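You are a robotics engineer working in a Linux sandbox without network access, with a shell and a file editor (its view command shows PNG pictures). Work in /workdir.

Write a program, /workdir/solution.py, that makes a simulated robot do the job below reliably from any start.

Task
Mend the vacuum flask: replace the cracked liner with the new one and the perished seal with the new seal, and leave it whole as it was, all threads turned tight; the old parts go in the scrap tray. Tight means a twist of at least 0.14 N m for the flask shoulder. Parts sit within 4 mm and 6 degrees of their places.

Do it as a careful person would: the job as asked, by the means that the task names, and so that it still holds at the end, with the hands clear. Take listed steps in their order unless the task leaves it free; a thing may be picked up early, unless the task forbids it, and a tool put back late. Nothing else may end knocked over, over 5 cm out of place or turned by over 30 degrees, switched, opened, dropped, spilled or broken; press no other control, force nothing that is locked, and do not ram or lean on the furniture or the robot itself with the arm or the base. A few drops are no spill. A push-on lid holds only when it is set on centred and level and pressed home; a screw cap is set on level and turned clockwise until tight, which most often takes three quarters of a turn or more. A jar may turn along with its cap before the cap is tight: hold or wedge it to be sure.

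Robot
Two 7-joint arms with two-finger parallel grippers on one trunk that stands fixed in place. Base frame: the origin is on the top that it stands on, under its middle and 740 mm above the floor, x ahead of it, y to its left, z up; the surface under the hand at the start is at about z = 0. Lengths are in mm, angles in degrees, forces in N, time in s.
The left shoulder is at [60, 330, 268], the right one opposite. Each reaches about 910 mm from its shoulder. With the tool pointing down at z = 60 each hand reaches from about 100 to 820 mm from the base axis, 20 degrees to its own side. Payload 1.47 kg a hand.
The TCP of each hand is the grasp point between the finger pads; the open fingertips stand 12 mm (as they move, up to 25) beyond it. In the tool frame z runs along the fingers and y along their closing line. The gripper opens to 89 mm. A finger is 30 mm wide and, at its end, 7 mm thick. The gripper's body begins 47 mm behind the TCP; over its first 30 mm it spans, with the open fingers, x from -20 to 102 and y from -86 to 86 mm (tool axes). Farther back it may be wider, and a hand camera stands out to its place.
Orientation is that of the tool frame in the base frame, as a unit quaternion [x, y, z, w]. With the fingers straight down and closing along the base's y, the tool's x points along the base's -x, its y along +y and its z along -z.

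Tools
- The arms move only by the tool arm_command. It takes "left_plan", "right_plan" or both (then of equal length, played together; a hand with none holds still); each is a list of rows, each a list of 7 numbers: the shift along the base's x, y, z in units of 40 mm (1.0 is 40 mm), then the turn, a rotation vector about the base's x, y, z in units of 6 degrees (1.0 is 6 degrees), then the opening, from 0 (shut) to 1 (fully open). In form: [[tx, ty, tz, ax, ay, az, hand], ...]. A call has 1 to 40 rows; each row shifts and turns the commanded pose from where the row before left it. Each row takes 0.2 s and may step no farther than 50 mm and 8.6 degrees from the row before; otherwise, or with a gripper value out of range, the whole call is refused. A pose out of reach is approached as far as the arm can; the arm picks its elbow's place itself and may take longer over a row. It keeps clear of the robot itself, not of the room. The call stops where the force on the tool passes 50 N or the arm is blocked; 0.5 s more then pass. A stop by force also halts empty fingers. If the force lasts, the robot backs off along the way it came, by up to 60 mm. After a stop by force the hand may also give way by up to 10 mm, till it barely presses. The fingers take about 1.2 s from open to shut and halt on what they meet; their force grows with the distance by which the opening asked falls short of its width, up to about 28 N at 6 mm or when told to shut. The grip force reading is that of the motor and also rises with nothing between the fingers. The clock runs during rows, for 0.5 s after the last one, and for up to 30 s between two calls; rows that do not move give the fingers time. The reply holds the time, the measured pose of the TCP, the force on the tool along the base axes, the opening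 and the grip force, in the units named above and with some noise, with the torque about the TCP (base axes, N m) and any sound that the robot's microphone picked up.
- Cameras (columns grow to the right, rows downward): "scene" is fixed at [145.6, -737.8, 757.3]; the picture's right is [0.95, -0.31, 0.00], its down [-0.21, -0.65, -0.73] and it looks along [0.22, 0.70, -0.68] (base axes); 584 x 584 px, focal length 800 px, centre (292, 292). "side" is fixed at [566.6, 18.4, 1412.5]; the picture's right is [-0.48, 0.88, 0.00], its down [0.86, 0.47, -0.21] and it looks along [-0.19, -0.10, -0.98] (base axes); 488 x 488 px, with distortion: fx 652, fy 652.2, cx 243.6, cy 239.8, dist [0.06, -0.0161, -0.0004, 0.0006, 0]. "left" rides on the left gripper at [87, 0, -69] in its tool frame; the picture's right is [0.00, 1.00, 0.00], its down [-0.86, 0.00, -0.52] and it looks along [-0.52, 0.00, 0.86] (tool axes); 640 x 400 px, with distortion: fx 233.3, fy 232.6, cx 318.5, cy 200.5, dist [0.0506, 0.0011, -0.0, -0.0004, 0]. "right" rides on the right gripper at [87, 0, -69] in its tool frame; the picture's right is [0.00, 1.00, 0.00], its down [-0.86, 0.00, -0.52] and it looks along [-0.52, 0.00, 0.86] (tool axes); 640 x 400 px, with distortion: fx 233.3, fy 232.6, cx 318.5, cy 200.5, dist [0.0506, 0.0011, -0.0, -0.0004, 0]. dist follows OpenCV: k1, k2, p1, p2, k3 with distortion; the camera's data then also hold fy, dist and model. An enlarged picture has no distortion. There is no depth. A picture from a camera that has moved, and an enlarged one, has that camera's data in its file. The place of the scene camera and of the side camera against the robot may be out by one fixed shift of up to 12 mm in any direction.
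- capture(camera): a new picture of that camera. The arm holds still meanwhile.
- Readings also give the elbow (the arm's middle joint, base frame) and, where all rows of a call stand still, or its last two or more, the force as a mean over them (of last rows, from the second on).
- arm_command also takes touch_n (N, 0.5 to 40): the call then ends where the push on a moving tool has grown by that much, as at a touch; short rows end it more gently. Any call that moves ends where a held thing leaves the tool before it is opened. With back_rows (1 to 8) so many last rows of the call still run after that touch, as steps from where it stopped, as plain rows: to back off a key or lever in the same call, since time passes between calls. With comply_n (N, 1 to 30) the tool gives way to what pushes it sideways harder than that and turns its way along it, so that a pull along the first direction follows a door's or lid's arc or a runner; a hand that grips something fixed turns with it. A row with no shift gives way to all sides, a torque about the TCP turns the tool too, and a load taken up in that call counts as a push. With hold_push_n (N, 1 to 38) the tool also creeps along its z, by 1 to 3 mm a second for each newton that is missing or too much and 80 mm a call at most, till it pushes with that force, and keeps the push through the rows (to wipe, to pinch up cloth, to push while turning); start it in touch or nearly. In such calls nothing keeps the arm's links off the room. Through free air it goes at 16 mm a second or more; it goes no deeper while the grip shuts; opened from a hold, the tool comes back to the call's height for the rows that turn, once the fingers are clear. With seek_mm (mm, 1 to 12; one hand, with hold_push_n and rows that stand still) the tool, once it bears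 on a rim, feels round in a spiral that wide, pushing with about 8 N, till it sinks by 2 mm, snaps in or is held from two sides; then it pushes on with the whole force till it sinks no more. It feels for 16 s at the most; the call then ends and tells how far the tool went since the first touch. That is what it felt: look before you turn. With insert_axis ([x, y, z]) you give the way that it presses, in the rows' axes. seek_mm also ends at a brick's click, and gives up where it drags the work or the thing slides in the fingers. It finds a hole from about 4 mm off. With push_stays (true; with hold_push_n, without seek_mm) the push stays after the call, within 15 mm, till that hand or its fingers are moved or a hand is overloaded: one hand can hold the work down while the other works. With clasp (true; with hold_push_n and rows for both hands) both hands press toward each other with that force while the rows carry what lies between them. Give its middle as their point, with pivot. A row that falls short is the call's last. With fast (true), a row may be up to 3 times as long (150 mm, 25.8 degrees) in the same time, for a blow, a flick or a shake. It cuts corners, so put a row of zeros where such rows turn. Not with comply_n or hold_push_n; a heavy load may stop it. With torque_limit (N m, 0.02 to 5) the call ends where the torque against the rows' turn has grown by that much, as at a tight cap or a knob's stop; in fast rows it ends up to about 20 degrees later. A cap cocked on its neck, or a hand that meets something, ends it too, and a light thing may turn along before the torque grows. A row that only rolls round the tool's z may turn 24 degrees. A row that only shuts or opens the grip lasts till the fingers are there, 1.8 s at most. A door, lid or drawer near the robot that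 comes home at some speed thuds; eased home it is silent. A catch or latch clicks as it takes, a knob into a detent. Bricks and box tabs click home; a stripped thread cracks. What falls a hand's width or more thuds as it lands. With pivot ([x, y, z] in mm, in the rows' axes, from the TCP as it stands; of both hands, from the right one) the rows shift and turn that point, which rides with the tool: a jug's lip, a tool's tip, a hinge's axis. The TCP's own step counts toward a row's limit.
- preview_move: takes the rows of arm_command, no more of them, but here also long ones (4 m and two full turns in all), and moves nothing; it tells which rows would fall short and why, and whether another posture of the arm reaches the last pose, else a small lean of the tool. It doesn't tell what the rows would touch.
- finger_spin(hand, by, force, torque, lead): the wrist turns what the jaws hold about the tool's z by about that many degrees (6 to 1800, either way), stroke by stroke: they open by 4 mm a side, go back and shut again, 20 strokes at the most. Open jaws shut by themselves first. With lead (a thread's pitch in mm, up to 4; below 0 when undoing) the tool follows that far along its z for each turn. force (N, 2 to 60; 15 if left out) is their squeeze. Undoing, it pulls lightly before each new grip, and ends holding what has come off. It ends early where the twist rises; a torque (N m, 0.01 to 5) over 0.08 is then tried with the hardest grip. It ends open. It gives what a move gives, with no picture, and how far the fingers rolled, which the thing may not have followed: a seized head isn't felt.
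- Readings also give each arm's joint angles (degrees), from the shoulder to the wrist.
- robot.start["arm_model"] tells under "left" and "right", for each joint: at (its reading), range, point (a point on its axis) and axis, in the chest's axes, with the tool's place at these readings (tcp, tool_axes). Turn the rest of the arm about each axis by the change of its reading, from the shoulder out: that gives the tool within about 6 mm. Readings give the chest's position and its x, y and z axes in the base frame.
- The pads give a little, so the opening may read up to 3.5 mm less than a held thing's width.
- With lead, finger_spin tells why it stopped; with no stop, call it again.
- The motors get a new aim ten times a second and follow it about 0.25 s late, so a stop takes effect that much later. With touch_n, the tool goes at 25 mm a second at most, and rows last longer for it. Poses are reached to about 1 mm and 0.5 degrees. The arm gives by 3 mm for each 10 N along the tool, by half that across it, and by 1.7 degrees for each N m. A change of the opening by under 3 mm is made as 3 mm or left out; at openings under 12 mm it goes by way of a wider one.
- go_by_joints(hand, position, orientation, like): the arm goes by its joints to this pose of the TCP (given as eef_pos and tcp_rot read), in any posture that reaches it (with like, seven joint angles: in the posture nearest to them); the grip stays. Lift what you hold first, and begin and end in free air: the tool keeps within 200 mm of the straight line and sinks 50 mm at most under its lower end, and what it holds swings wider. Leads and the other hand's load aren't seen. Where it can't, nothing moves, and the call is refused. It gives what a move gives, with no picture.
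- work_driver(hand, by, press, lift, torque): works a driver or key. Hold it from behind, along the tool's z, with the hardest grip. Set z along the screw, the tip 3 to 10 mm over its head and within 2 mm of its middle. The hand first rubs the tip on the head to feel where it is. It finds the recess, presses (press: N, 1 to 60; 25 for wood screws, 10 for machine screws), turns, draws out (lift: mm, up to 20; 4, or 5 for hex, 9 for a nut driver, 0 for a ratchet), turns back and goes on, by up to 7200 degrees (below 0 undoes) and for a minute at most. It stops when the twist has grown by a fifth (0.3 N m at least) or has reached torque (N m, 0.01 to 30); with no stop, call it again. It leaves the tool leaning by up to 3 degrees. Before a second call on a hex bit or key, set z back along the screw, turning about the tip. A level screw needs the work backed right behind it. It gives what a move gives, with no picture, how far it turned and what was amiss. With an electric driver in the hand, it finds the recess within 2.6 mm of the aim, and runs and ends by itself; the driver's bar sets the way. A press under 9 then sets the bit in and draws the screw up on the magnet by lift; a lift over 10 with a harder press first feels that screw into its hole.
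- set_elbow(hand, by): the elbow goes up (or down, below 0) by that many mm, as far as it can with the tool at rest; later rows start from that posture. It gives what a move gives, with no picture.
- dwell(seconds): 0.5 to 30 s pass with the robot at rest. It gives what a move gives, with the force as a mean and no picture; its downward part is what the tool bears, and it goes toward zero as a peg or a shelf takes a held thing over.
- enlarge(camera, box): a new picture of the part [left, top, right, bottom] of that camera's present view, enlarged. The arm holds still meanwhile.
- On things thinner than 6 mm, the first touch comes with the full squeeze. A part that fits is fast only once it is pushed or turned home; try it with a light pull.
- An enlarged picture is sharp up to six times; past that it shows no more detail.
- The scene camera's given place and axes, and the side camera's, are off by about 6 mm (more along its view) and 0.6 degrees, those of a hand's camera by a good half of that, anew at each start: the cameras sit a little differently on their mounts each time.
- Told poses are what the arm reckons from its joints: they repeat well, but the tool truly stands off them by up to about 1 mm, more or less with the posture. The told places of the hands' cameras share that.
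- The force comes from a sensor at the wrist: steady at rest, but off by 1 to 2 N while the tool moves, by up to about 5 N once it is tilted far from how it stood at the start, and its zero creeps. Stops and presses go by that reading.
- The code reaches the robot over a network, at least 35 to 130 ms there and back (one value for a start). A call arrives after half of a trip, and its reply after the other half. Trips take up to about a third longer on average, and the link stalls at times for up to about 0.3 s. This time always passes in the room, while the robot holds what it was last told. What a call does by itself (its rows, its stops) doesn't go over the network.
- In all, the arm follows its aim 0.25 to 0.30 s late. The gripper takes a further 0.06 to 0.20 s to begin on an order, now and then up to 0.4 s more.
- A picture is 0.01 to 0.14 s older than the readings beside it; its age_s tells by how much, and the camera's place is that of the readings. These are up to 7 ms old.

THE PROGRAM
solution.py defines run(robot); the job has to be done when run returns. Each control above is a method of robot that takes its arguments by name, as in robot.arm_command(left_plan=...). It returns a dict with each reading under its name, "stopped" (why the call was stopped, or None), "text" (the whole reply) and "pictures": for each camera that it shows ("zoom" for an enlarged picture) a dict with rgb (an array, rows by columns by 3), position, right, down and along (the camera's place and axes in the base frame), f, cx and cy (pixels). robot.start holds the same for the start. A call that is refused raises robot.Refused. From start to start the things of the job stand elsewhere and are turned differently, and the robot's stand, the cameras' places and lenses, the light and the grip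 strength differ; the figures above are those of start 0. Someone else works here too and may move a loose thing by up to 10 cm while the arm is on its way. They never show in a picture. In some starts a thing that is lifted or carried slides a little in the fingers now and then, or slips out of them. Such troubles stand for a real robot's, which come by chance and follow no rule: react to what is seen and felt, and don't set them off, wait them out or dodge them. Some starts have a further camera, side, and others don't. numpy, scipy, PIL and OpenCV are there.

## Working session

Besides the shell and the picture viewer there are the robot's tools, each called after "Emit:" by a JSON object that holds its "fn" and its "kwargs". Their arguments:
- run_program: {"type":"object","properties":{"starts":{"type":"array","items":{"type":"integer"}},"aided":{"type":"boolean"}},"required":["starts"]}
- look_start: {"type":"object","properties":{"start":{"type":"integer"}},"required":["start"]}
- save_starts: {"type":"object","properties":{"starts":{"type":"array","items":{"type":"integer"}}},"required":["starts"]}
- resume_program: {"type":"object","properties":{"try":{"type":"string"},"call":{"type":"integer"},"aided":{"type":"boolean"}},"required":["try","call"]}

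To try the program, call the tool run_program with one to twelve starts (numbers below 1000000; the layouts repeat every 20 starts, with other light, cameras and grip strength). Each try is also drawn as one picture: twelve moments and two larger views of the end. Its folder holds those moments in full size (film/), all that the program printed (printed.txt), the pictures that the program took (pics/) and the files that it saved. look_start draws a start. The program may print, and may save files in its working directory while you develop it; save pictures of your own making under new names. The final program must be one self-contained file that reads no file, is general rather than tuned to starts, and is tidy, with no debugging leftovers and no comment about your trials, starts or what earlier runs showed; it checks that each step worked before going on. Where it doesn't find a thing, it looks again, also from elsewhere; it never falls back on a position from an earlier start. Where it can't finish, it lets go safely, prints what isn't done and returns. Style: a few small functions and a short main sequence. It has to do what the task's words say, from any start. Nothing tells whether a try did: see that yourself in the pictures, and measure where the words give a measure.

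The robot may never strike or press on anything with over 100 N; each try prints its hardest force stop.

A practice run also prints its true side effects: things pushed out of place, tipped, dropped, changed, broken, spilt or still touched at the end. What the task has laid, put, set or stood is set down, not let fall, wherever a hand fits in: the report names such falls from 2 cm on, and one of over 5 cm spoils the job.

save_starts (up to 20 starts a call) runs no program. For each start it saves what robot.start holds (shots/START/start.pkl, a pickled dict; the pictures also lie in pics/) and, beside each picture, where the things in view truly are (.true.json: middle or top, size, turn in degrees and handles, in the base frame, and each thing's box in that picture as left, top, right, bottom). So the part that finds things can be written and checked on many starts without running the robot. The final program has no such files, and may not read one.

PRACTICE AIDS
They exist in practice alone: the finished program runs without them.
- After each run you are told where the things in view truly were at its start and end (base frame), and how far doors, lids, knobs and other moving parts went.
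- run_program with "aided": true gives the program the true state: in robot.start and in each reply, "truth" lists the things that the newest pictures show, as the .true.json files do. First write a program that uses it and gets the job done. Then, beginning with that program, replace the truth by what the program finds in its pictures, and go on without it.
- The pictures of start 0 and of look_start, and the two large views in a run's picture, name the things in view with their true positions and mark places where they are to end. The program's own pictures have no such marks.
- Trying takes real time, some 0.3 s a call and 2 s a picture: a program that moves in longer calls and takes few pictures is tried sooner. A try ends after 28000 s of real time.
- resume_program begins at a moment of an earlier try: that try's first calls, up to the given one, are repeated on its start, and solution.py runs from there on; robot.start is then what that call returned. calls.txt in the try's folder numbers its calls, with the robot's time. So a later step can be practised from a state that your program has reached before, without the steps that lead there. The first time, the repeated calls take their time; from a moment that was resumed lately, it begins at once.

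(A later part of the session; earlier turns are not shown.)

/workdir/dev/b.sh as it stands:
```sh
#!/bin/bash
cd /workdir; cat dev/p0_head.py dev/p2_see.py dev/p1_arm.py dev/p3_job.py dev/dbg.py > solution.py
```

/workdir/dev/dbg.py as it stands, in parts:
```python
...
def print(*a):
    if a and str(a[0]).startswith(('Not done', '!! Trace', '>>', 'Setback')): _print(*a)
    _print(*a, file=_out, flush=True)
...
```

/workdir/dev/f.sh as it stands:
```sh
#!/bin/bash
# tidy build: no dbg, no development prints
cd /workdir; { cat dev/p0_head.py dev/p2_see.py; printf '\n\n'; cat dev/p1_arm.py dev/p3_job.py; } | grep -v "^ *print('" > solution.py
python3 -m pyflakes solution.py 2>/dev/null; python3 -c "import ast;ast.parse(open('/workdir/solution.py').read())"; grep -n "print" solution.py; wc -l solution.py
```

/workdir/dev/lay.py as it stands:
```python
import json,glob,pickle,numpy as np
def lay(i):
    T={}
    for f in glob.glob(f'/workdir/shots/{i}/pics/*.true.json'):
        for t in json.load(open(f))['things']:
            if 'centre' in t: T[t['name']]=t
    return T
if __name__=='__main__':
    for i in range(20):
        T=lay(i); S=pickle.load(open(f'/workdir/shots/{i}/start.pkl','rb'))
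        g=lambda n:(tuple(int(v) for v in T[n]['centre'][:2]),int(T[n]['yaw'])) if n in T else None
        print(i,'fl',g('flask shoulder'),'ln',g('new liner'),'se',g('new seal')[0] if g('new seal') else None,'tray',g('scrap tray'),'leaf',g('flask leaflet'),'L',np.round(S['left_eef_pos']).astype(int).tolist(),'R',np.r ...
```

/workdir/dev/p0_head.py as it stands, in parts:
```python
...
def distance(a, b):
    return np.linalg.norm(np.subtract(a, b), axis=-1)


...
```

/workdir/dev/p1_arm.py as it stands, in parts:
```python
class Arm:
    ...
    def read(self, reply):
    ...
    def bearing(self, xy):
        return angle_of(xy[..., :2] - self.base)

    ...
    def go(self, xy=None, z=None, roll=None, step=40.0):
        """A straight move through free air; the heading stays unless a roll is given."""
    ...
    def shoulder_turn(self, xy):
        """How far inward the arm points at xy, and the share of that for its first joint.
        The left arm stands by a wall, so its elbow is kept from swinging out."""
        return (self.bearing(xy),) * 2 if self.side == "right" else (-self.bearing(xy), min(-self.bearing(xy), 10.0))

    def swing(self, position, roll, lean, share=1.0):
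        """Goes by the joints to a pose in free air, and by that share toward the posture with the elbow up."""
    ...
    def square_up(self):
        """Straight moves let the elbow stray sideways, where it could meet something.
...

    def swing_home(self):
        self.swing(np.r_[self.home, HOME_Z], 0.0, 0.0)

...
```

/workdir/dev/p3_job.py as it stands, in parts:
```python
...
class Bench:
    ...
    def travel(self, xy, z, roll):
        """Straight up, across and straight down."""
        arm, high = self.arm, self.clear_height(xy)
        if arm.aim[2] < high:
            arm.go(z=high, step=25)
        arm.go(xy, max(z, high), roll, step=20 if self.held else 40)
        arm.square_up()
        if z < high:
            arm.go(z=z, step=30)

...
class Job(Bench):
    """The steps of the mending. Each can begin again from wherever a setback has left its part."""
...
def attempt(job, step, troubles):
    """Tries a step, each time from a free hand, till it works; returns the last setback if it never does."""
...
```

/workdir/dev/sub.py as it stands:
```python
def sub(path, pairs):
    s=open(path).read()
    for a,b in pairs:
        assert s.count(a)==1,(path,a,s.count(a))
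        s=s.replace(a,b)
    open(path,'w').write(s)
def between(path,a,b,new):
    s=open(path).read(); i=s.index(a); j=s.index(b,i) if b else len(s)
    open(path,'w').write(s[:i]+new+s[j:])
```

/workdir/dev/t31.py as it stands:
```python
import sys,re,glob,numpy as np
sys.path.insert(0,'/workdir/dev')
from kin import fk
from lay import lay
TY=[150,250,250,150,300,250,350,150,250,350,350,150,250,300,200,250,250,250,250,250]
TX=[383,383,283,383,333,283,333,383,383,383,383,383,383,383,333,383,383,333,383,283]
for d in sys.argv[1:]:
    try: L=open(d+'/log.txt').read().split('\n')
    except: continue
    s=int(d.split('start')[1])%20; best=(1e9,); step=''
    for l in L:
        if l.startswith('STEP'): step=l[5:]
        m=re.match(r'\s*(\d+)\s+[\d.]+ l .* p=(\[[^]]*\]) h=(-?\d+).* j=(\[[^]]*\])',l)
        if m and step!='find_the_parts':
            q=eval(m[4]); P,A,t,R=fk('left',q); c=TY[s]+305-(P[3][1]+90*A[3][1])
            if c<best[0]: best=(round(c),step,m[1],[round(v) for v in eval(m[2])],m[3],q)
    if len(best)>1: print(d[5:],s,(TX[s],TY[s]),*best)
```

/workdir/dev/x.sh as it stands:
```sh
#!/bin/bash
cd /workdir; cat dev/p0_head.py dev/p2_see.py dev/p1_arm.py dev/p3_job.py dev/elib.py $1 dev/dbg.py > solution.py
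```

```bash
cd /workdir; awk '$1>=192 && $1<=216 && $3=="l"' runs/089_start9/log.txt | sed -E 's/F=\[[^]]*\] M=\[[^]]*\] //; s/ g=[0-9.]+//; s/ w=[0-9.]+//' | cut -c1-120; echo; awk '$1>=84 && $1<=93 && $3=="l"' runs/083_start142/log.txt | sed -E 's/F=\[[^]]*\] M=\[[^]]*\] //; s/ g=[0-9.]+//; s/ w=[0-9.]+//' | cut -c1-120
```

```text
 193  419.0 l 17  p=[284.6, -190.2, 299.9] h=20 j=[26, 27, 55, 81, -22, 83, 100]
 195  424.4 l 23  p=[458.7, -126.3, 300.3] h=-160 j=[9, 49, 77, 65, -48, 97, -88]
 197  427.8 l 13  p=[370.8, -157.8, 300.1] h=-60 j=[14, 35, 65, 77, -31, 88, 16]
 198  429.2 l 4  p=[370.9, -157.9, 214.5] h=-60 j=[10, 38, 65, 89, -35, 76, 19]
 200  431.8 l 9 {'touch_n': 3.0} p=[370.9, -157.8, 179.2] h=-60 j=[10, 40, 63, 93, -37, 71, 20]
 201  433.9 l 3  p=[370.9, -157.8, 179.4] h=-60 j=[10, 40, 63, 93, -37, 71, 20]
 202  435.9 l 7  p=[371.1, -157.3, 194.0] h=-60 j=[10, 38, 63, 91, -36, 73, 19]
 203  438.1 l 8  p=[371.0, -158.2, 344.3] h=-60 j=[18, 35, 64, 67, -31, 95, 14]
 204  444.1 l 27  p=[345.3, 354.0, 344.3] h=-60 j=[-96, 71, 140, 125, -42, 114, -11]
 205  445.1 l go_by_joints  p=[344.6, 354.6, 343.8] h=-60 j=[-103, 66, 140, 126, -39, 109, -16]
 206  445.9 l go_by_joints  p=[344.6, 354.5, 343.9] h=-60 j=[-103, 66, 140, 126, -39, 109, -16]
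 207  446.8 l go_by_joints  p=[344.7, 354.6, 343.9] h=-60 j=[-103, 66, 140, 126, -39, 109, -16]
 208  448.5 l 5  p=[345.1, 355.4, 238.9] h=-60 j=[-106, 75, 130, 143, -48, 100, -15]
 209  451.3 l 11 {'touch_n': 2.5} p=[345.3, 354.8, 191.5] h=-60 j=[-108, 77, 124, 149, -54, 95, -14]
 210  453.3 l 10 {'touch_n': 2.5} p=[345.6, 355.0, 183.2] h=-60 j=[-109, 77, 123, 150, -55, 94, -14] STOP stopped in row
 211  454.9 l 3  p=[345.6, 355.1, 183.1] h=-60 j=[-109, 77, 123, 150, -55, 94, -14]
 212  456.3 l 4  p=[344.3, 354.6, 234.3] h=-60 j=[-107, 75, 130, 144, -49, 99, -14]
 213  457.8 l 4  p=[344.7, 355.1, 300.4] h=-60 j=[-104, 70, 136, 134, -42, 105, -15]
 214  459.2 l 4  p=[299.3, 433.7, 299.6] h=-60 j=[-114, 81, 140, 136, -44, 115, -24]
 215  460.0 l go_by_joints  p=[299.5, 433.5, 299.6] h=-60 j=[-114, 81, 140, 136, -44, 115, -24]
 216  460.9 l go_by_joints  p=[299.5, 433.4, 299.6] h=-60 j=[-114, 81, 140, 136, -44, 115, -24]

  85  202.2 l 23  p=[344.5, 292.1, 429.8] h=70 j=[-36, -38, 25, 112, 16, 103, 58]
  86  203.6 l go_by_joints  p=[344.3, 293.3, 429.8] h=70 j=[-19, -35, 16, 113, 9, 101, 66]
  87  204.8 l go_by_joints  p=[344.1, 292.1, 430.0] h=70 j=[-2, -33, 6, 113, 3, 100, 73]
  88  205.8 l go_by_joints  p=[344.2, 292.2, 430.1] h=70 j=[5, -33, 1, 113, 1, 100, 76]
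  90  209.7 l 15  p=[130.8, 124.3, 299.7] h=-40 j=[50, -55, 13, 146, 10, 89, 17]
  91  210.8 l go_by_joints  p=[131.2, 124.3, 300.0] h=-40 j=[43, -57, 17, 146, 14, 90, 13]
  92  211.7 l go_by_joints  p=[131.1, 124.5, 300.0] h=-40 j=[39, -58, 19, 145, 16, 91, 10]
  93  212.6 l go_by_joints  p=[131.2, 124.4, 299.9] h=-40 j=[35, -59, 21, 145, 18, 92, 7]
```

```bash
cd /workdir; python - <<'E'
import sys; sys.path.insert(0,'dev')
from sub import sub, between
between('dev/p1_arm.py', '    def shoulder_turn(self, xy):', '    def swing(self, position', '''    def shoulder_turn(self, xy):
        """How far inward the arm points at xy, and the share of that for its first joint.
        The left arm stands by a wall, so its elbow is kept from swinging out; the more so, the more it is bent."""
        if self.side == "right":
            return self.bearing(xy), self.bearing(xy)
        bent = max(380.0 - distance(xy[:2], self.base), 0.0)
        return -self.bearing(xy), min(-self.bearing(xy), 10.0) - bent / 7

''')
E
cat > dev/e29.py <<'E'


def run(robot):
    job, troubles = Job(robot), (Setback, robot.Refused)
    for step in [job.find_the_parts, job.take_the_cover_off, job.unscrew_the_shoulder, job.scrap_the_seal, job.scrap_the_liner,
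                 job.fit_the_liner]:
        print('STEP', step.__name__)
        if attempt(job, step, troubles):
            print('Not done', step.__name__); break
    attempt(job, job.free_hand, troubles)
E
dev/x.sh dev/e29.py
```

```text
(no output)
```

Emit:
{"fn": "run_program", "kwargs": {"starts": [2,5,19,22,39,17,14,6], "aided": true}}

```text
start 2: the program ran to its end; ended at 417 s after 218 calls; force stops 0; side effects: none; picture: runs/091_start2/film.png
truly, at the start (base frame, mm): flask body middle [181.0, 50.0, 68.0], turned -130.0 degrees; new liner middle [327.0, -299.0, 96.0], turned -99.0 degrees; new seal middle [323.0, 84.0, 6.0], turned 155.0 degrees; flask cover middle [198.0, 70.0, 207.0], turned -130.0 degrees; flask shoulder middle [198.0, 70.0, 166.0], turned -130.0 degrees; scrap tray top [283.0, 250.0, 4.0], turned 90.0 degrees; scrap tray middle [283.0, 250.0, 18.0], turned -90.0 degrees
truly, at the end (base frame, mm): flask body middle [190.0, 48.0, 68.0], turned -113.0 degrees; new liner middle [200.0, 70.0, 103.0], turned -125.0 degrees; new seal middle [323.0, 84.0, 6.0], turned 155.0 degrees; pouring ring middle [490.0, -184.0, 88.0], turned -11.0 degrees; cork stopper middle [490.0, -184.0, 84.0], turned -11.0 degrees; flask cover middle [310.0, -109.0, 36.0], turned -130.0 degrees; flask shoulder middle [491.0, -184.0, 43.0], turned -11.0 degrees; cracked liner middle [245.0, 256.0, 97.0], turned -113.0 degrees; perished seal middle [336.0, 250.0, 10.0], turned 177.0 degrees; scrap tray top [283.0, 250.0, 4.0], turned 90.0 degrees; scrap tray middle [283.0, 250.0, 18.0], turned -90.0 degrees

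start 5: the program ran to its end; ended at 434 s after 230 calls; force stops 0; side effects: none; picture: runs/091_start5/film.png
truly, at the start (base frame, mm): flask body middle [118.0, -40.0, 68.0], turned -96.0 degrees; new liner middle [255.0, -245.0, 96.0], turned -117.0 degrees; new seal middle [370.0, -31.0, 6.0], turned -67.0 degrees; flask cover middle [121.0, -15.0, 207.0], turned -96.0 degrees; flask shoulder middle [121.0, -15.0, 166.0], turned -96.0 degrees; scrap tray top [283.0, 250.0, 4.0], turned 90.0 degrees; scrap tray middle [283.0, 250.0, 18.0], turned -90.0 degrees; flask leaflet middle [543.0, 111.0, 133.0], turned -95.0 degrees
truly, at the end (base frame, mm): flask body middle [124.0, -41.0, 68.0], turned -86.0 degrees; new liner middle [123.0, -16.0, 103.0], turned -177.0 degrees; new seal middle [370.0, -31.0, 6.0], turned -67.0 degrees; pouring ring middle [456.0, -210.0, 88.0], turned -95.0 degrees; cork stopper middle [455.0, -211.0, 84.0], turned -95.0 degrees; flask cover middle [300.0, 70.0, 36.0], turned -77.0 degrees; flask shoulder middle [456.0, -210.0, 43.0], turned -95.0 degrees; cracked liner middle [244.0, 255.0, 97.0], turned -85.0 degrees; perished seal middle [334.0, 256.0, 10.0], turned -105.0 degrees; scrap tray top [283.0, 250.0, 4.0], turned 90.0 degrees; liner carton middle [255.0, -245.0, 25.0], turned -117.0 degrees

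start 19: the program ran to its end; ended at 429 s after 217 calls; force stops 0; side effects: none; picture: runs/091_start19/film.png
truly, at the start (base frame, mm): flask body middle [374.0, -107.0, 68.0], turned -85.0 degrees; new liner middle [275.0, -258.0, 96.0], turned -90.0 degrees; new seal middle [256.0, 4.0, 6.0], turned -4.0 degrees; flask cover middle [372.0, -82.0, 207.0], turned -85.0 degrees; flask shoulder middle [372.0, -82.0, 166.0], turned -85.0 degrees; scrap tray top [283.0, 250.0, 4.0], turned 90.0 degrees; flask leaflet middle [530.0, 234.0, 133.0], turned -92.0 degrees; liner carton middle [275.0, -258.0, 25.0], turned -90.0 degrees
truly, at the end (base frame, mm): flask body middle [389.0, -102.0, 68.0], turned -62.0 degrees; new liner middle [378.0, -80.0, 103.0], turned -170.0 degrees; new seal middle [256.0, 4.0, 6.0], turned -4.0 degrees; flask cover middle [521.0, -230.0, 36.0], turned -94.0 degrees; flask shoulder middle [397.0, -385.0, 43.0], turned -141.0 degrees; cracked liner middle [245.0, 254.0, 97.0], turned -62.0 degrees; perished seal middle [335.0, 260.0, 10.0], turned -48.0 degrees; scrap tray top [283.0, 250.0, 4.0], turned 90.0 degrees; flask leaflet middle [530.0, 234.0, 133.0], turned -92.0 degrees; liner carton middle [275.0, -258.0, 25.0], turned -90.0 degrees; scrap tray middle [283.0, 250.0, 18.0], turned -90.0 degrees

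start 22: the program ran to its end; ended at 442 s after 221 calls; force stops 0; side effects: none; picture: runs/091_start22/film.png
truly, at the start (base frame, mm): flask body middle [181.0, 50.0, 68.0], turned -130.0 degrees; new liner middle [327.0, -299.0, 96.0], turned -99.0 degrees; new seal middle [323.0, 84.0, 6.0], turned 155.0 degrees; flask cover middle [198.0, 70.0, 207.0], turned -130.0 degrees; flask shoulder middle [198.0, 70.0, 166.0], turned -130.0 degrees; scrap tray top [283.0, 250.0, 4.0], turned 90.0 degrees; flask leaflet middle [518.0, 139.0, 133.0], turned -91.0 degrees; scrap tray middle [283.0, 250.0, 18.0], turned -90.0 degrees
truly, at the end (base frame, mm): flask body middle [189.0, 48.0, 68.0], turned -116.0 degrees; new liner middle [200.0, 70.0, 103.0], turned -128.0 degrees; new seal middle [323.0, 84.0, 6.0], turned 155.0 degrees; pouring ring middle [484.0, -180.0, 88.0], turned -12.0 degrees; cork stopper middle [484.0, -179.0, 84.0], turned -12.0 degrees; flask cover middle [316.0, -103.0, 36.0], turned -127.0 degrees; flask shoulder middle [484.0, -180.0, 43.0], turned -11.0 degrees; cracked liner middle [239.0, 255.0, 97.0], turned -117.0 degrees; perished seal middle [335.0, 250.0, 10.0], turned 173.0 degrees; scrap tray top [283.0, 250.0, 4.0], turned 90.0 degrees; scrap tray middle [283.0, 250.0, 18.0], turned -90.0 degrees

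start 39: the program ran to its end; ended at 405 s after 212 calls; force stops 0; side effects: none; picture: runs/091_start39/film.png
truly, at the start (base frame, mm): flask body middle [374.0, -107.0, 68.0], turned -85.0 degrees; new liner middle [275.0, -258.0, 96.0], turned -90.0 degrees; new seal middle [256.0, 4.0, 6.0], turned -4.0 degrees; flask cover middle [372.0, -82.0, 207.0], turned -85.0 degrees; flask shoulder middle [372.0, -82.0, 166.0], turned -85.0 degrees; scrap tray top [283.0, 250.0, 4.0], turned 90.0 degrees; flask leaflet middle [530.0, 234.0, 133.0], turned -92.0 degrees
truly, at the end (base frame, mm): flask body middle [387.0, -100.0, 68.0], turned -59.0 degrees; new liner middle [373.0, -77.0, 103.0], turned -170.0 degrees; new seal middle [256.0, 4.0, 6.0], turned -4.0 degrees; flask cover middle [550.0, -190.0, 36.0], turned -144.0 degrees; flask shoulder middle [391.0, -385.0, 43.0], turned -140.0 degrees; cracked liner middle [246.0, 259.0, 97.0], turned -58.0 degrees; perished seal middle [335.0, 254.0, 10.0], turned -73.0 degrees; scrap tray top [283.0, 250.0, 4.0], turned 90.0 degrees; flask leaflet middle [530.0, 234.0, 133.0], turned -92.0 degrees; liner carton middle [275.0, -258.0, 25.0], turned -90.0 degrees; scrap tray middle [283.0, 250.0, 18.0], turned -90.0 degrees

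start 17: the program ran to its end; ended at 420 s after 208 calls; force stops 0; side effects: none; picture: runs/091_start17/film.png
truly, at the start (base frame, mm): flask body middle [274.0, 14.0, 68.0], turned -154.0 degrees; new liner middle [439.0, -234.0, 96.0], turned -73.0 degrees; new seal middle [230.0, -160.0, 6.0], turned 77.0 degrees; flask cover middle [297.0, 25.0, 207.0], turned -154.0 degrees; flask shoulder middle [297.0, 25.0, 166.0], turned -154.0 degrees; scrap tray top [333.0, 250.0, 4.0], turned 90.0 degrees; scrap tray middle [333.0, 250.0, 18.0], turned -90.0 degrees; flask leaflet middle [574.0, 108.0, 133.0], turned -92.0 degrees
truly, at the end (base frame, mm): flask body middle [283.0, 9.0, 68.0], turned -129.0 degrees; new liner middle [298.0, 30.0, 103.0], turned 77.0 degrees; new seal middle [230.0, -160.0, 6.0], turned 77.0 degrees; pouring ring middle [120.0, 36.0, 88.0], turned -130.0 degrees; cork stopper middle [120.0, 34.0, 84.0], turned -130.0 degrees; flask cover middle [385.0, -400.0, 36.0], turned -174.0 degrees; flask shoulder middle [120.0, 35.0, 43.0], turned -130.0 degrees; cracked liner middle [296.0, 256.0, 97.0], turned -130.0 degrees; perished seal middle [386.0, 255.0, 10.0], turned -137.0 degrees; scrap tray top [333.0, 250.0, 4.0], turned 90.0 degrees; flask leaflet middle [574.0, 108.0, 133.0], turned -92.0 degrees; liner carton middle [439.0, -234.0, 25.0], turned -73.0 degrees; scrap tray middle [333.0, 250.0, 18.0], turned -90.0 degrees

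start 14: the program ran to its end; ended at 387 s after 200 calls; force stops 0; side effects: none; picture: runs/091_start14/film.png
truly, at the start (base frame, mm): flask body middle [395.0, -136.0, 68.0], turned -39.0 degrees; new liner middle [391.0, -330.0, 96.0], turned -80.0 degrees; new seal middle [233.0, -150.0, 6.0], turned -101.0 degrees; flask cover middle [375.0, -120.0, 207.0], turned -39.0 degrees; flask shoulder middle [375.0, -120.0, 166.0], turned -39.0 degrees; scrap tray top [333.0, 200.0, 4.0], turned 90.0 degrees; flask leaflet middle [560.0, 206.0, 133.0], turned -90.0 degrees; scrap tray middle [333.0, 200.0, 18.0], turned -90.0 degrees; liner carton middle [391.0, -330.0, 25.0], turned -80.0 degrees
truly, at the end (base frame, mm): flask body middle [400.0, -127.0, 68.0], turned -19.0 degrees; new liner middle [376.0, -119.0, 103.0], turned -150.0 degrees; new seal middle [233.0, -150.0, 6.0], turned -101.0 degrees; pouring ring middle [196.0, -10.0, 88.0], turned -15.0 degrees; cork stopper middle [195.0, -11.0, 84.0], turned -16.0 degrees; flask cover middle [561.0, -215.0, 36.0], turned -39.0 degrees; flask shoulder middle [196.0, -10.0, 43.0], turned -15.0 degrees; cracked liner middle [287.0, 204.0, 97.0], turned -20.0 degrees; perished seal middle [378.0, 195.0, 10.0], turned 176.0 degrees; scrap tray top [333.0, 200.0, 4.0], turned 90.0 degrees; scrap tray middle [333.0, 200.0, 18.0], turned -90.0 degrees; flask leaflet middle [560.0, 206.0, 133.0], turned -90.0 degrees; liner carton middle [391.0, -330.0, 25.0], turned -80.0 degrees

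start 6: the program ran to its end; ended at 371 s after 185 calls; force stops 0; side effects: none; picture: runs/091_start6/film.png
truly, at the start (base frame, mm): flask body middle [232.0, 93.0, 68.0], turned -106.0 degrees; new liner middle [332.0, -186.0, 96.0], turned -92.0 degrees; new seal middle [325.0, -58.0, 6.0], turned 18.0 degrees; flask cover middle [239.0, 117.0, 207.0], turned -106.0 degrees; flask shoulder middle [239.0, 117.0, 166.0], turned -106.0 degrees; scrap tray top [333.0, 350.0, 4.0], turned 90.0 degrees
truly, at the end (base frame, mm): flask body middle [239.0, 94.0, 68.0], turned -92.0 degrees; new liner middle [240.0, 119.0, 103.0], turned -112.0 degrees; new seal middle [325.0, -58.0, 6.0], turned 18.0 degrees; pouring ring middle [525.0, -94.0, 88.0], turned -104.0 degrees; cork stopper middle [524.0, -95.0, 84.0], turned -104.0 degrees; flask cover middle [435.0, 20.0, 36.0], turned -76.0 degrees; flask shoulder middle [525.0, -95.0, 43.0], turned -104.0 degrees; cracked liner middle [294.0, 355.0, 97.0], turned -93.0 degrees; perished seal middle [385.0, 355.0, 10.0], turned -104.0 degrees; scrap tray top [333.0, 350.0, 4.0], turned 90.0 degrees; scrap tray middle [333.0, 350.0, 18.0], turned -90.0 degrees; liner carton middle [332.0, -186.0, 25.0], turned -92.0 degrees
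```

```bash
cd /workdir; python dev/t31.py runs/091_* | sort -k5 -n; for s in 2 5 19 22 39 17 14 6; do awk '$3=="l"' runs/091_start$s/log.txt | grep -o "j=\[[^]]*\]" | sed 's/[^0-9 -]//g' | awk -v s=$s 'NR>1{ if($1<a)a=$1; if($3>b)b=$3; if($2<c)c=$2; if($5>d)d=$5} END{print s, "min j1",a,"max j3",b,"min j2",c,"max j5",d}'; done; grep -h -E "NOTE|REFUSED" runs/091_*/log.txt | cut -c1-120 | sort | uniq -c | sort -rn | head
```

```text
091_start19 19 (283, 250) 11 scrap_the_liner 163 [273, 332, 300] -110 [32, -59, -19, 146, -16, 92, -89]
091_start22 2 (283, 250) 22 scrap_the_seal 92 [130, 124, 300] -40 [49, -56, 13, 146, 11, 89, 16]
091_start39 19 (283, 250) 23 scrap_the_liner 161 [264, 350, 300] -100 [27, -61, -18, 146, -16, 93, -83]
091_start14 14 (333, 200) 38 scrap_the_seal 112 [380, 197, 300] -140 [36, -26, -11, 130, -5, 76, -112]
091_start5 5 (283, 250) 58 scrap_the_liner 159 [136, 66, 299] -100 [66, -41, 6, 140, 4, 81, -31]
091_start2 2 (283, 250) 80 scrap_the_seal 92 [112, 67, 301] -0 [37, -50, 28, 139, 21, 87, 55]
091_start17 17 (333, 250) 88 scrap_the_liner 167 [264, 338, 299] -70 [11, -57, -8, 147, -7, 90, -63]
091_start6 6 (333, 350) 179 scrap_the_liner 126 [318, 164, 300] -150 [35, -34, -2, 136, -1, 78, -116]
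2 min j1 -61 max j3 51 min j2 -65 max j5 41
5 min j1 -61 max j3 65 min j2 -64 max j5 55
19 min j1 -71 max j3 51 min j2 -60 max j5 30
22 min j1 -61 max j3 54 min j2 -77 max j5 46
39 min j1 -59 max j3 47 min j2 -61 max j5 24
17 min j1 -55 max j3 53 min j2 -57 max j5 28
14 min j1 -56 max j3 56 min j2 -44 max j5 27
6 min j1 -59 max j3 42 min j2 -64 max j5 36
```

```bash
cd /workdir; f(){ awk -v a=$2 -v b=$3 '$1>=a && $1<=b && $3=="l"' runs/091_start$1/log.txt | sed -E 's/F=\[[^]]*\] M=\[[^]]*\] //; s/ g=[0-9.]+//; s/ w=[0-9.]+//; s/ STOP.*//; s/\{[^}]*\}//' | cut -c1-110; echo; }; f 19 153 168; f 22 86 96; f 14 106 116
```

```text
 153  321.9 l 7  p=[376.7, -78.7, 344.2] h=-50 j=[15, 10, 42, 88, -7, 84, 7]
 154  326.3 l 19  p=[245.0, 255.7, 344.0] h=-50 j=[9, -56, 6, 139, 5, 96, -36]
 155  327.2 l go_by_joints  p=[245.1, 255.5, 344.0] h=-50 j=[9, -55, 6, 139, 5, 96, -36]
 156  328.1 l go_by_joints  p=[245.1, 255.4, 344.0] h=-50 j=[14, -55, 4, 139, 3, 96, -33]
 157  329.8 l 5  p=[244.8, 255.2, 239.1] h=-50 j=[15, -60, 5, 158, 4, 82, -33]
 158  332.6 l 11  p=[244.9, 255.4, 191.3] h=-50 j=[16, -60, 5, 166, 5, 74, -33]
 159  334.5 l 10  p=[244.8, 255.5, 183.1] h=-50 j=[16, -60, 5, 168, 5, 72, -33]
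 160  336.2 l 3  p=[244.8, 255.5, 183.1] h=-50 j=[16, -60, 5, 168, 5, 72, -33]
 161  337.6 l 4  p=[245.1, 255.3, 234.0] h=-50 j=[16, -60, 4, 159, 4, 81, -33]
 162  339.1 l 4  p=[244.9, 255.2, 300.0] h=-50 j=[15, -58, 4, 148, 3, 90, -32]
 163  341.5 l 9  p=[272.9, 332.1, 300.0] h=-110 j=[32, -59, -19, 146, -16, 92, -89]
 164  342.5 l go_by_joints  p=[272.9, 332.1, 299.9] h=-110 j=[25, -57, -15, 146, -13, 90, -93]
 165  343.6 l go_by_joints  p=[272.8, 332.2, 300.2] h=-110 j=[14, -55, -9, 146, -7, 89, -101]
 166  344.6 l go_by_joints  p=[272.7, 332.4, 299.9] h=-110 j=[6, -55, -4, 146, -3, 88, -106]
 168  346.6 l 6  p=[305.7, 186.7, 429.7] h=-110 j=[10, -34, 12, 113, 7, 100, -89]

  87  210.1 l 23  p=[347.5, 297.6, 429.5] h=70 j=[-58, -45, 33, 111, 24, 108, 45]
  88  211.3 l go_by_joints  p=[346.2, 298.2, 429.6] h=70 j=[-41, -39, 27, 112, 17, 104, 54]
  89  212.6 l go_by_joints  p=[346.0, 298.4, 430.0] h=70 j=[-19, -34, 15, 113, 9, 101, 65]
  90  214.0 l go_by_joints  p=[346.4, 297.6, 430.1] h=70 j=[4, -32, 2, 113, 1, 100, 75]
  92  217.9 l 15  p=[130.3, 124.3, 299.6] h=-40 j=[49, -56, 13, 146, 11, 89, 16]
  93  219.0 l go_by_joints  p=[130.8, 123.8, 299.6] h=-40 j=[39, -58, 19, 145, 16, 91, 9]
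  94  220.2 l go_by_joints  p=[130.6, 124.2, 300.0] h=-40 j=[27, -62, 25, 145, 22, 94, 1]
  95  221.3 l go_by_joints  p=[131.0, 123.7, 300.0] h=-40 j=[14, -67, 30, 144, 28, 100, -8]
  96  222.3 l go_by_joints  p=[131.0, 123.7, 300.1] h=-40 j=[9, -70, 32, 143, 30, 102, -12]

 106  219.6 l 6  p=[374.6, -119.3, 222.5] h=20 j=[40, 16, 16, 99, -5, 66, 78]
 107  221.3 l 3  p=[374.7, -119.4, 223.3] h=20 j=[40, 16, 16, 99, -5, 66, 78]
 108  223.1 l 6  p=[374.4, -119.7, 230.3] h=20 j=[40, 16, 16, 98, -5, 67, 78]
 109  224.2 l 3  p=[374.4, -119.7, 230.4] h=20 j=[40, 16, 16, 98, -5, 67, 78]
 110  226.2 l 7  p=[374.7, -119.8, 245.3] h=20 j=[40, 15, 16, 96, -4, 70, 78]
 111  227.6 l 4  p=[374.5, -119.0, 299.8] h=20 j=[41, 14, 17, 88, -4, 78, 78]
 112  232.3 l 21  p=[380.5, 197.0, 300.1] h=-140 j=[36, -26, -11, 130, -5, 76, -112]
 113  233.3 l go_by_joints  p=[379.8, 196.2, 300.2] h=-140 j=[24, -26, -1, 130, -1, 76, -116]
 114  234.1 l go_by_joints  p=[379.8, 196.2, 300.4] h=-140 j=[25, -26, -1, 130, -1, 76, -116]
 115  236.5 l 9  p=[379.8, 196.0, 84.5] h=-140 j=[25, -8, -2, 153, -1, 35, -116]
 116  239.2 l 11  p=[379.4, 196.1, 36.8] h=-140 j=[25, 0, -2, 154, 0, 25, -117]
```

```bash
cd /workdir; python - <<'E'
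import sys; sys.path.insert(0,'dev')
from sub import sub, between
sub('dev/p1_arm.py', [('''    def swing_home(self):''','''    def cross(self, goal, roll, step):
        """Goes across to a pose in free air. The left elbow strays toward the wall as the hand turns clockwise,
        so such a move is made in stages."""
        clockwise = max(self.heading - self.bearing(goal) - roll, 0.0) if self.side == "left" else 0.0
        for stages in range(int(clockwise / 25) + 1, 0, -1):
            stop = self.aim + (goal - self.aim) / stages
            self.go(stop[:2], stop[2], self.roll + (roll - self.roll) / stages, step)
            self.square_up()

    def swing_home(self):''')])
sub('dev/p3_job.py', [('''        arm.go(xy, max(z, high), roll, step=20 if self.held else 40)
        arm.square_up()
''','''        arm.cross(np.r_[xy, max(z, high)], roll, step=20 if self.held else 40)
''')])
s=open('dev/e29.py').read().replace(''', job.scrap_the_liner,
                 job.fit_the_liner]''',', job.scrap_the_liner]')
open('dev/e29.py','w').write(s)
E
dev/x.sh dev/e29.py
```

```text
(no output)
```

Emit:
{"fn": "run_program", "kwargs": {"starts": [19,22,39,5,14,18], "aided": true}}

```text
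start 19: the program ran to its end; ended at 392 s after 215 calls; force stops 0; side effects: none; picture: runs/092_start19/film.png
truly, at the start (base frame, mm): flask body middle [374.0, -107.0, 68.0], turned -85.0 degrees; new liner middle [275.0, -258.0, 96.0], turned -90.0 degrees; new seal middle [256.0, 4.0, 6.0], turned -4.0 degrees; flask cover middle [372.0, -82.0, 207.0], turned -85.0 degrees; flask shoulder middle [372.0, -82.0, 166.0], turned -85.0 degrees; scrap tray top [283.0, 250.0, 4.0], turned 90.0 degrees; flask leaflet middle [530.0, 234.0, 133.0], turned -92.0 degrees; liner carton middle [275.0, -258.0, 25.0], turned -90.0 degrees
truly, at the end (base frame, mm): flask body middle [386.0, -104.0, 68.0], turned -66.0 degrees; new liner middle [275.0, -258.0, 96.0], turned -90.0 degrees; new seal middle [256.0, 4.0, 6.0], turned -4.0 degrees; pouring ring middle [396.0, -385.0, 88.0], turned -141.0 degrees; cork stopper middle [395.0, -385.0, 84.0], turned -141.0 degrees; flask cover middle [520.0, -230.0, 36.0], turned -95.0 degrees; flask shoulder middle [396.0, -385.0, 43.0], turned -141.0 degrees; cracked liner middle [245.0, 254.0, 97.0], turned -65.0 degrees; perished seal middle [337.0, 256.0, 10.0], turned -47.0 degrees; scrap tray top [283.0, 250.0, 4.0], turned 90.0 degrees; flask leaflet middle [530.0, 234.0, 133.0], turned -92.0 degrees; scrap tray middle [283.0, 250.0, 18.0], turned -90.0 degrees

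start 22: the program ran to its end; ended at 420 s after 234 calls; force stops 0; side effects: none; picture: runs/092_start22/film.png
truly, at the start (base frame, mm): flask body middle [181.0, 50.0, 68.0], turned -130.0 degrees; new liner middle [327.0, -299.0, 96.0], turned -99.0 degrees; new seal middle [323.0, 84.0, 6.0], turned 155.0 degrees; flask cover middle [198.0, 70.0, 207.0], turned -130.0 degrees; flask shoulder middle [198.0, 70.0, 166.0], turned -130.0 degrees; scrap tray top [283.0, 250.0, 4.0], turned 90.0 degrees; flask leaflet middle [518.0, 139.0, 133.0], turned -91.0 degrees; scrap tray middle [283.0, 250.0, 18.0], turned -90.0 degrees
truly, at the end (base frame, mm): flask body middle [186.0, 49.0, 68.0], turned -119.0 degrees; new liner middle [327.0, -299.0, 96.0], turned -99.0 degrees; new seal middle [323.0, 84.0, 6.0], turned 155.0 degrees; pouring ring middle [484.0, -179.0, 88.0], turned -11.0 degrees; cork stopper middle [484.0, -180.0, 84.0], turned -11.0 degrees; flask cover middle [316.0, -103.0, 36.0], turned -130.0 degrees; flask shoulder middle [485.0, -180.0, 43.0], turned -11.0 degrees; cracked liner middle [243.0, 256.0, 97.0], turned -119.0 degrees; perished seal middle [335.0, 251.0, 10.0], turned 171.0 degrees; scrap tray top [283.0, 250.0, 4.0], turned 90.0 degrees; flask leaflet middle [518.0, 139.0, 133.0], turned -91.0 degrees; scrap tray middle [283.0, 250.0, 18.0], turned -90.0 degrees

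start 39: the program ran to its end; ended at 374 s after 212 calls; force stops 0; side effects: none; picture: runs/092_start39/film.png
truly, at the start (base frame, mm): flask body middle [374.0, -107.0, 68.0], turned -85.0 degrees; new liner middle [275.0, -258.0, 96.0], turned -90.0 degrees; new seal middle [256.0, 4.0, 6.0], turned -4.0 degrees; flask cover middle [372.0, -82.0, 207.0], turned -85.0 degrees; flask shoulder middle [372.0, -82.0, 166.0], turned -85.0 degrees; scrap tray top [283.0, 250.0, 4.0], turned 90.0 degrees; flask leaflet middle [530.0, 234.0, 133.0], turned -92.0 degrees
truly, at the end (base frame, mm): flask body middle [388.0, -99.0, 68.0], turned -55.0 degrees; new liner middle [275.0, -258.0, 96.0], turned -90.0 degrees; new seal middle [256.0, 4.0, 6.0], turned -4.0 degrees; pouring ring middle [391.0, -385.0, 88.0], turned -140.0 degrees; cork stopper middle [390.0, -384.0, 84.0], turned -140.0 degrees; flask cover middle [549.0, -190.0, 36.0], turned -144.0 degrees; flask shoulder middle [391.0, -385.0, 43.0], turned -140.0 degrees; cracked liner middle [246.0, 254.0, 97.0], turned -55.0 degrees; perished seal middle [336.0, 255.0, 10.0], turned -67.0 degrees; scrap tray top [283.0, 250.0, 4.0], turned 90.0 degrees; flask leaflet middle [530.0, 234.0, 133.0], turned -92.0 degrees; scrap tray middle [283.0, 250.0, 18.0], turned -90.0 degrees

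start 5: the program ran to its end; ended at 407 s after 242 calls; force stops 0; side effects: none; picture: runs/092_start5/film.png
truly, at the start (base frame, mm): flask body middle [118.0, -40.0, 68.0], turned -96.0 degrees; new liner middle [255.0, -245.0, 96.0], turned -117.0 degrees; new seal middle [370.0, -31.0, 6.0], turned -67.0 degrees; flask cover middle [121.0, -15.0, 207.0], turned -96.0 degrees; flask shoulder middle [121.0, -15.0, 166.0], turned -96.0 degrees; scrap tray top [283.0, 250.0, 4.0], turned 90.0 degrees; scrap tray middle [283.0, 250.0, 18.0], turned -90.0 degrees; flask leaflet middle [543.0, 111.0, 133.0], turned -95.0 degrees
truly, at the end (base frame, mm): flask body middle [126.0, -41.0, 68.0], turned -83.0 degrees; new liner middle [255.0, -245.0, 96.0], turned -117.0 degrees; new seal middle [370.0, -31.0, 6.0], turned -67.0 degrees; pouring ring middle [461.0, -211.0, 88.0], turned -95.0 degrees; cork stopper middle [460.0, -212.0, 84.0], turned -95.0 degrees; flask cover middle [300.0, 70.0, 36.0], turned -77.0 degrees; flask shoulder middle [461.0, -211.0, 43.0], turned -95.0 degrees; cracked liner middle [244.0, 255.0, 97.0], turned -83.0 degrees; perished seal middle [335.0, 254.0, 10.0], turned -105.0 degrees; scrap tray top [283.0, 250.0, 4.0], turned 90.0 degrees; scrap tray middle [283.0, 250.0, 18.0], turned -90.0 degrees; flask leaflet middle [543.0, 111.0, 133.0], turned -95.0 degrees

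start 14: the program ran to its end; ended at 366 s after 210 calls; force stops 0; side effects: none; picture: runs/092_start14/film.png
truly, at the start (base frame, mm): flask body middle [395.0, -136.0, 68.0], turned -39.0 degrees; new liner middle [391.0, -330.0, 96.0], turned -80.0 degrees; new seal middle [233.0, -150.0, 6.0], turned -101.0 degrees; flask cover middle [375.0, -120.0, 207.0], turned -39.0 degrees; flask shoulder middle [375.0, -120.0, 166.0], turned -39.0 degrees; scrap tray top [333.0, 200.0, 4.0], turned 90.0 degrees; flask leaflet middle [560.0, 206.0, 133.0], turned -90.0 degrees; scrap tray middle [333.0, 200.0, 18.0], turned -90.0 degrees; liner carton middle [391.0, -330.0, 25.0], turned -80.0 degrees
truly, at the end (base frame, mm): flask body middle [401.0, -126.0, 68.0], turned -19.0 degrees; new liner middle [391.0, -330.0, 96.0], turned -80.0 degrees; new seal middle [233.0, -150.0, 6.0], turned -101.0 degrees; pouring ring middle [206.0, 3.0, 88.0], turned -15.0 degrees; cork stopper middle [204.0, 3.0, 84.0], turned -14.0 degrees; flask cover middle [561.0, -215.0, 36.0], turned -39.0 degrees; flask shoulder middle [206.0, 4.0, 43.0], turned -15.0 degrees; cracked liner middle [288.0, 205.0, 97.0], turned -19.0 degrees; perished seal middle [377.0, 195.0, 10.0], turned 173.0 degrees; scrap tray top [333.0, 200.0, 4.0], turned 90.0 degrees; scrap tray middle [333.0, 200.0, 18.0], turned -90.0 degrees

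start 18: the program ran to its end; ended at 368 s after 200 calls; force stops 0; side effects: none; picture: runs/092_start18/film.png
truly, at the start (base frame, mm): flask body middle [360.0, -105.0, 68.0], turned -89.0 degrees; new liner middle [510.0, -203.0, 96.0], turned -65.0 degrees; new seal middle [415.0, -320.0, 6.0], turned -124.0 degrees; flask cover middle [359.0, -79.0, 207.0], turned -89.0 degrees; flask shoulder middle [359.0, -79.0, 166.0], turned -89.0 degrees; scrap tray top [383.0, 250.0, 4.0], turned 90.0 degrees
truly, at the end (base frame, mm): flask body middle [369.0, -103.0, 68.0], turned -72.0 degrees; new liner middle [510.0, -203.0, 96.0], turned -65.0 degrees; new seal middle [415.0, -320.0, 6.0], turned -124.0 degrees; pouring ring middle [246.0, 85.0, 88.0], turned -71.0 degrees; cork stopper middle [245.0, 85.0, 84.0], turned -71.0 degrees; flask cover middle [160.0, -15.0, 36.0], turned -88.0 degrees; flask shoulder middle [245.0, 85.0, 43.0], turned -70.0 degrees; cracked liner middle [345.0, 257.0, 97.0], turned -72.0 degrees; perished seal middle [434.0, 256.0, 10.0], turned -81.0 degrees; scrap tray top [383.0, 250.0, 4.0], turned 90.0 degrees; scrap tray middle [383.0, 250.0, 18.0], turned -90.0 degrees
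```

```bash
cd /workdir; python dev/t31.py runs/092_* | sort -k5 -n; for d in runs/092_*; do awk '$3=="l"' $d/log.txt | grep -o "j=\[[^]]*\]" | sed 's/[^0-9 -]//g' | awk -v s=$d 'NR>1{ if($1<a)a=$1; if($3>b)b=$3; if($2<c)c=$2; if($5>d)d=$5} END{print s, "min j1",a,"max j3",b,"min j2",c,"max j5",d}'; done; grep -h -E "NOTE|REFUSED" runs/092_*/log.txt | cut -c1-120 | sort | uniq -c | sort -rn | head
```

```text
092_start19 19 (283, 250) 39 scrap_the_liner 199 [263, 307, 300] -90 [25, -58, -11, 147, -9, 90, -71]
092_start5 5 (283, 250) 51 scrap_the_liner 225 [264, 308, 300] -86 [22, -57, -9, 147, -8, 90, -69]
092_start14 14 (333, 200) 58 scrap_the_liner 173 [340, 200, 430] -25 [22, -29, 2, 110, 1, 98, -1]
092_start39 19 (283, 250) 58 scrap_the_liner 196 [257, 315, 300] -83 [19, -59, -9, 148, -7, 91, -68]
092_start18 18 (383, 250) 80 scrap_the_liner 186 [320, 279, 344] -69 [20, -42, -6, 133, -4, 89, -53]
092_start22 2 (283, 250) 83 scrap_the_liner 221 [263, 344, 300] -100 [12, -58, -9, 147, -8, 90, -93]
runs/092_start14 min j1 -51 max j3 40 min j2 -44 max j5 24
runs/092_start18 min j1 -33 max j3 81 min j2 -51 max j5 16
runs/092_start19 min j1 -68 max j3 49 min j2 -60 max j5 29
runs/092_start22 min j1 -62 max j3 55 min j2 -78 max j5 47
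runs/092_start39 min j1 -50 max j3 45 min j2 -60 max j5 21
runs/092_start5 min j1 -50 max j3 64 min j2 -62 max j5 51
```

```bash
cd /workdir; L=runs/092_start18/log.txt; n=$(grep -n -E " l .*j=\[-?[0-9]+, -?[0-9]+, 81," $L | head -1 | cut -d: -f1); sed -n "$((n-5)),$((n+14))p" $L | awk '$3=="l"' | sed -E 's/F=\[[^]]*\] M=\[[^]]*\] //; s/ g=[0-9.]+//; s/ w=[0-9.]+//; s/ STOP.*//; s/\{[^}]*\}//' | cut -c1-110; for d in runs/08[237]_*; do awk '$3=="l"' $d/log.txt | grep -o "j=\[[^]]*\]" | sed 's/[^0-9 -]//g' | awk -v s=$d 'NR>1{ if($3>b)b=$3} END{if (b>66) print s, "max j3",b}'; done
```

```text
 150  297.4 l 4  p=[306.1, -111.8, 299.8] h=8 j=[-3, 13, 71, 99, -13, 77, 78]
 151  298.8 l 4  p=[324.8, -101.0, 300.1] h=-15 j=[-9, 16, 76, 99, -16, 77, 55]
 152  300.2 l 4  p=[343.2, -90.5, 300.5] h=-37 j=[-13, 20, 81, 98, -20, 79, 34]
 153  301.5 l go_by_joints  p=[343.4, -90.7, 299.7] h=-37 j=[5, 9, 55, 98, -8, 77, 25]
 154  303.0 l go_by_joints  p=[343.4, -90.9, 300.2] h=-37 j=[36, 6, 22, 98, -2, 76, 20]
 155  304.5 l 4  p=[361.8, -79.7, 300.2] h=-60 j=[33, 6, 22, 98, -2, 76, -4]
 156  305.4 l go_by_joints  p=[361.7, -79.7, 300.1] h=-60 j=[33, 6, 22, 98, -2, 76, -4]
 157  306.2 l go_by_joints  p=[361.7, -79.7, 300.1] h=-60 j=[33, 6, 22, 98, -2, 76, -4]
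 158  307.6 l 4  p=[380.1, -69.9, 300.2] h=-82 j=[31, 7, 22, 97, -3, 76, -29]
 159  308.5 l go_by_joints  p=[380.0, -69.7, 300.1] h=-82 j=[31, 7, 22, 97, -3, 76, -29]
 160  309.3 l go_by_joints  p=[380.1, -69.7, 300.1] h=-82 j=[31, 7, 22, 97, -3, 76, -29]
 161  310.8 l 4  p=[398.6, -59.1, 299.7] h=-105 j=[28, 8, 22, 96, -3, 76, -54]
 162  312.2 l 4  p=[416.8, -48.5, 299.8] h=-127 j=[26, 9, 23, 96, -4, 77, -78]
 163  313.6 l 4  p=[436.1, -37.8, 299.4] h=-150 j=[23, 10, 24, 94, -4, 77, -103]
runs/083_start138 max j3 72
```

```bash
cd /workdir; python - <<'E'
import sys; sys.path.insert(0,'dev')
from sub import sub, between
between('dev/p1_arm.py', '    def cross(self, goal, roll, step):', '    def swing_home(self):', '''    def cross(self, goal, roll, step):
        """Goes across to a pose in free air. The left elbow strays toward the wall on a long way
        and as the hand turns clockwise, so that arm goes in stages."""
        strain = max(distance(goal, self.aim) / 200, (self.heading - self.bearing(goal) - roll) / 25)
        for stages in range(int(strain) + 1 if self.side == "left" else 1, 0, -1):
            stop = self.aim + (goal - self.aim) / stages
            self.go(stop[:2], stop[2], self.roll + (roll - self.roll) / stages, step)
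            self.square_up()

''')
E
dev/f.sh; cp solution.py dev/final_v5.py; awk 'length > 120' solution.py; dev/b.sh
```

```text
1140:            print(f"Setback: {trouble}.")
1152:            print(f"Not done: {left}. Reason: {setback}.")
1154 solution.py
```

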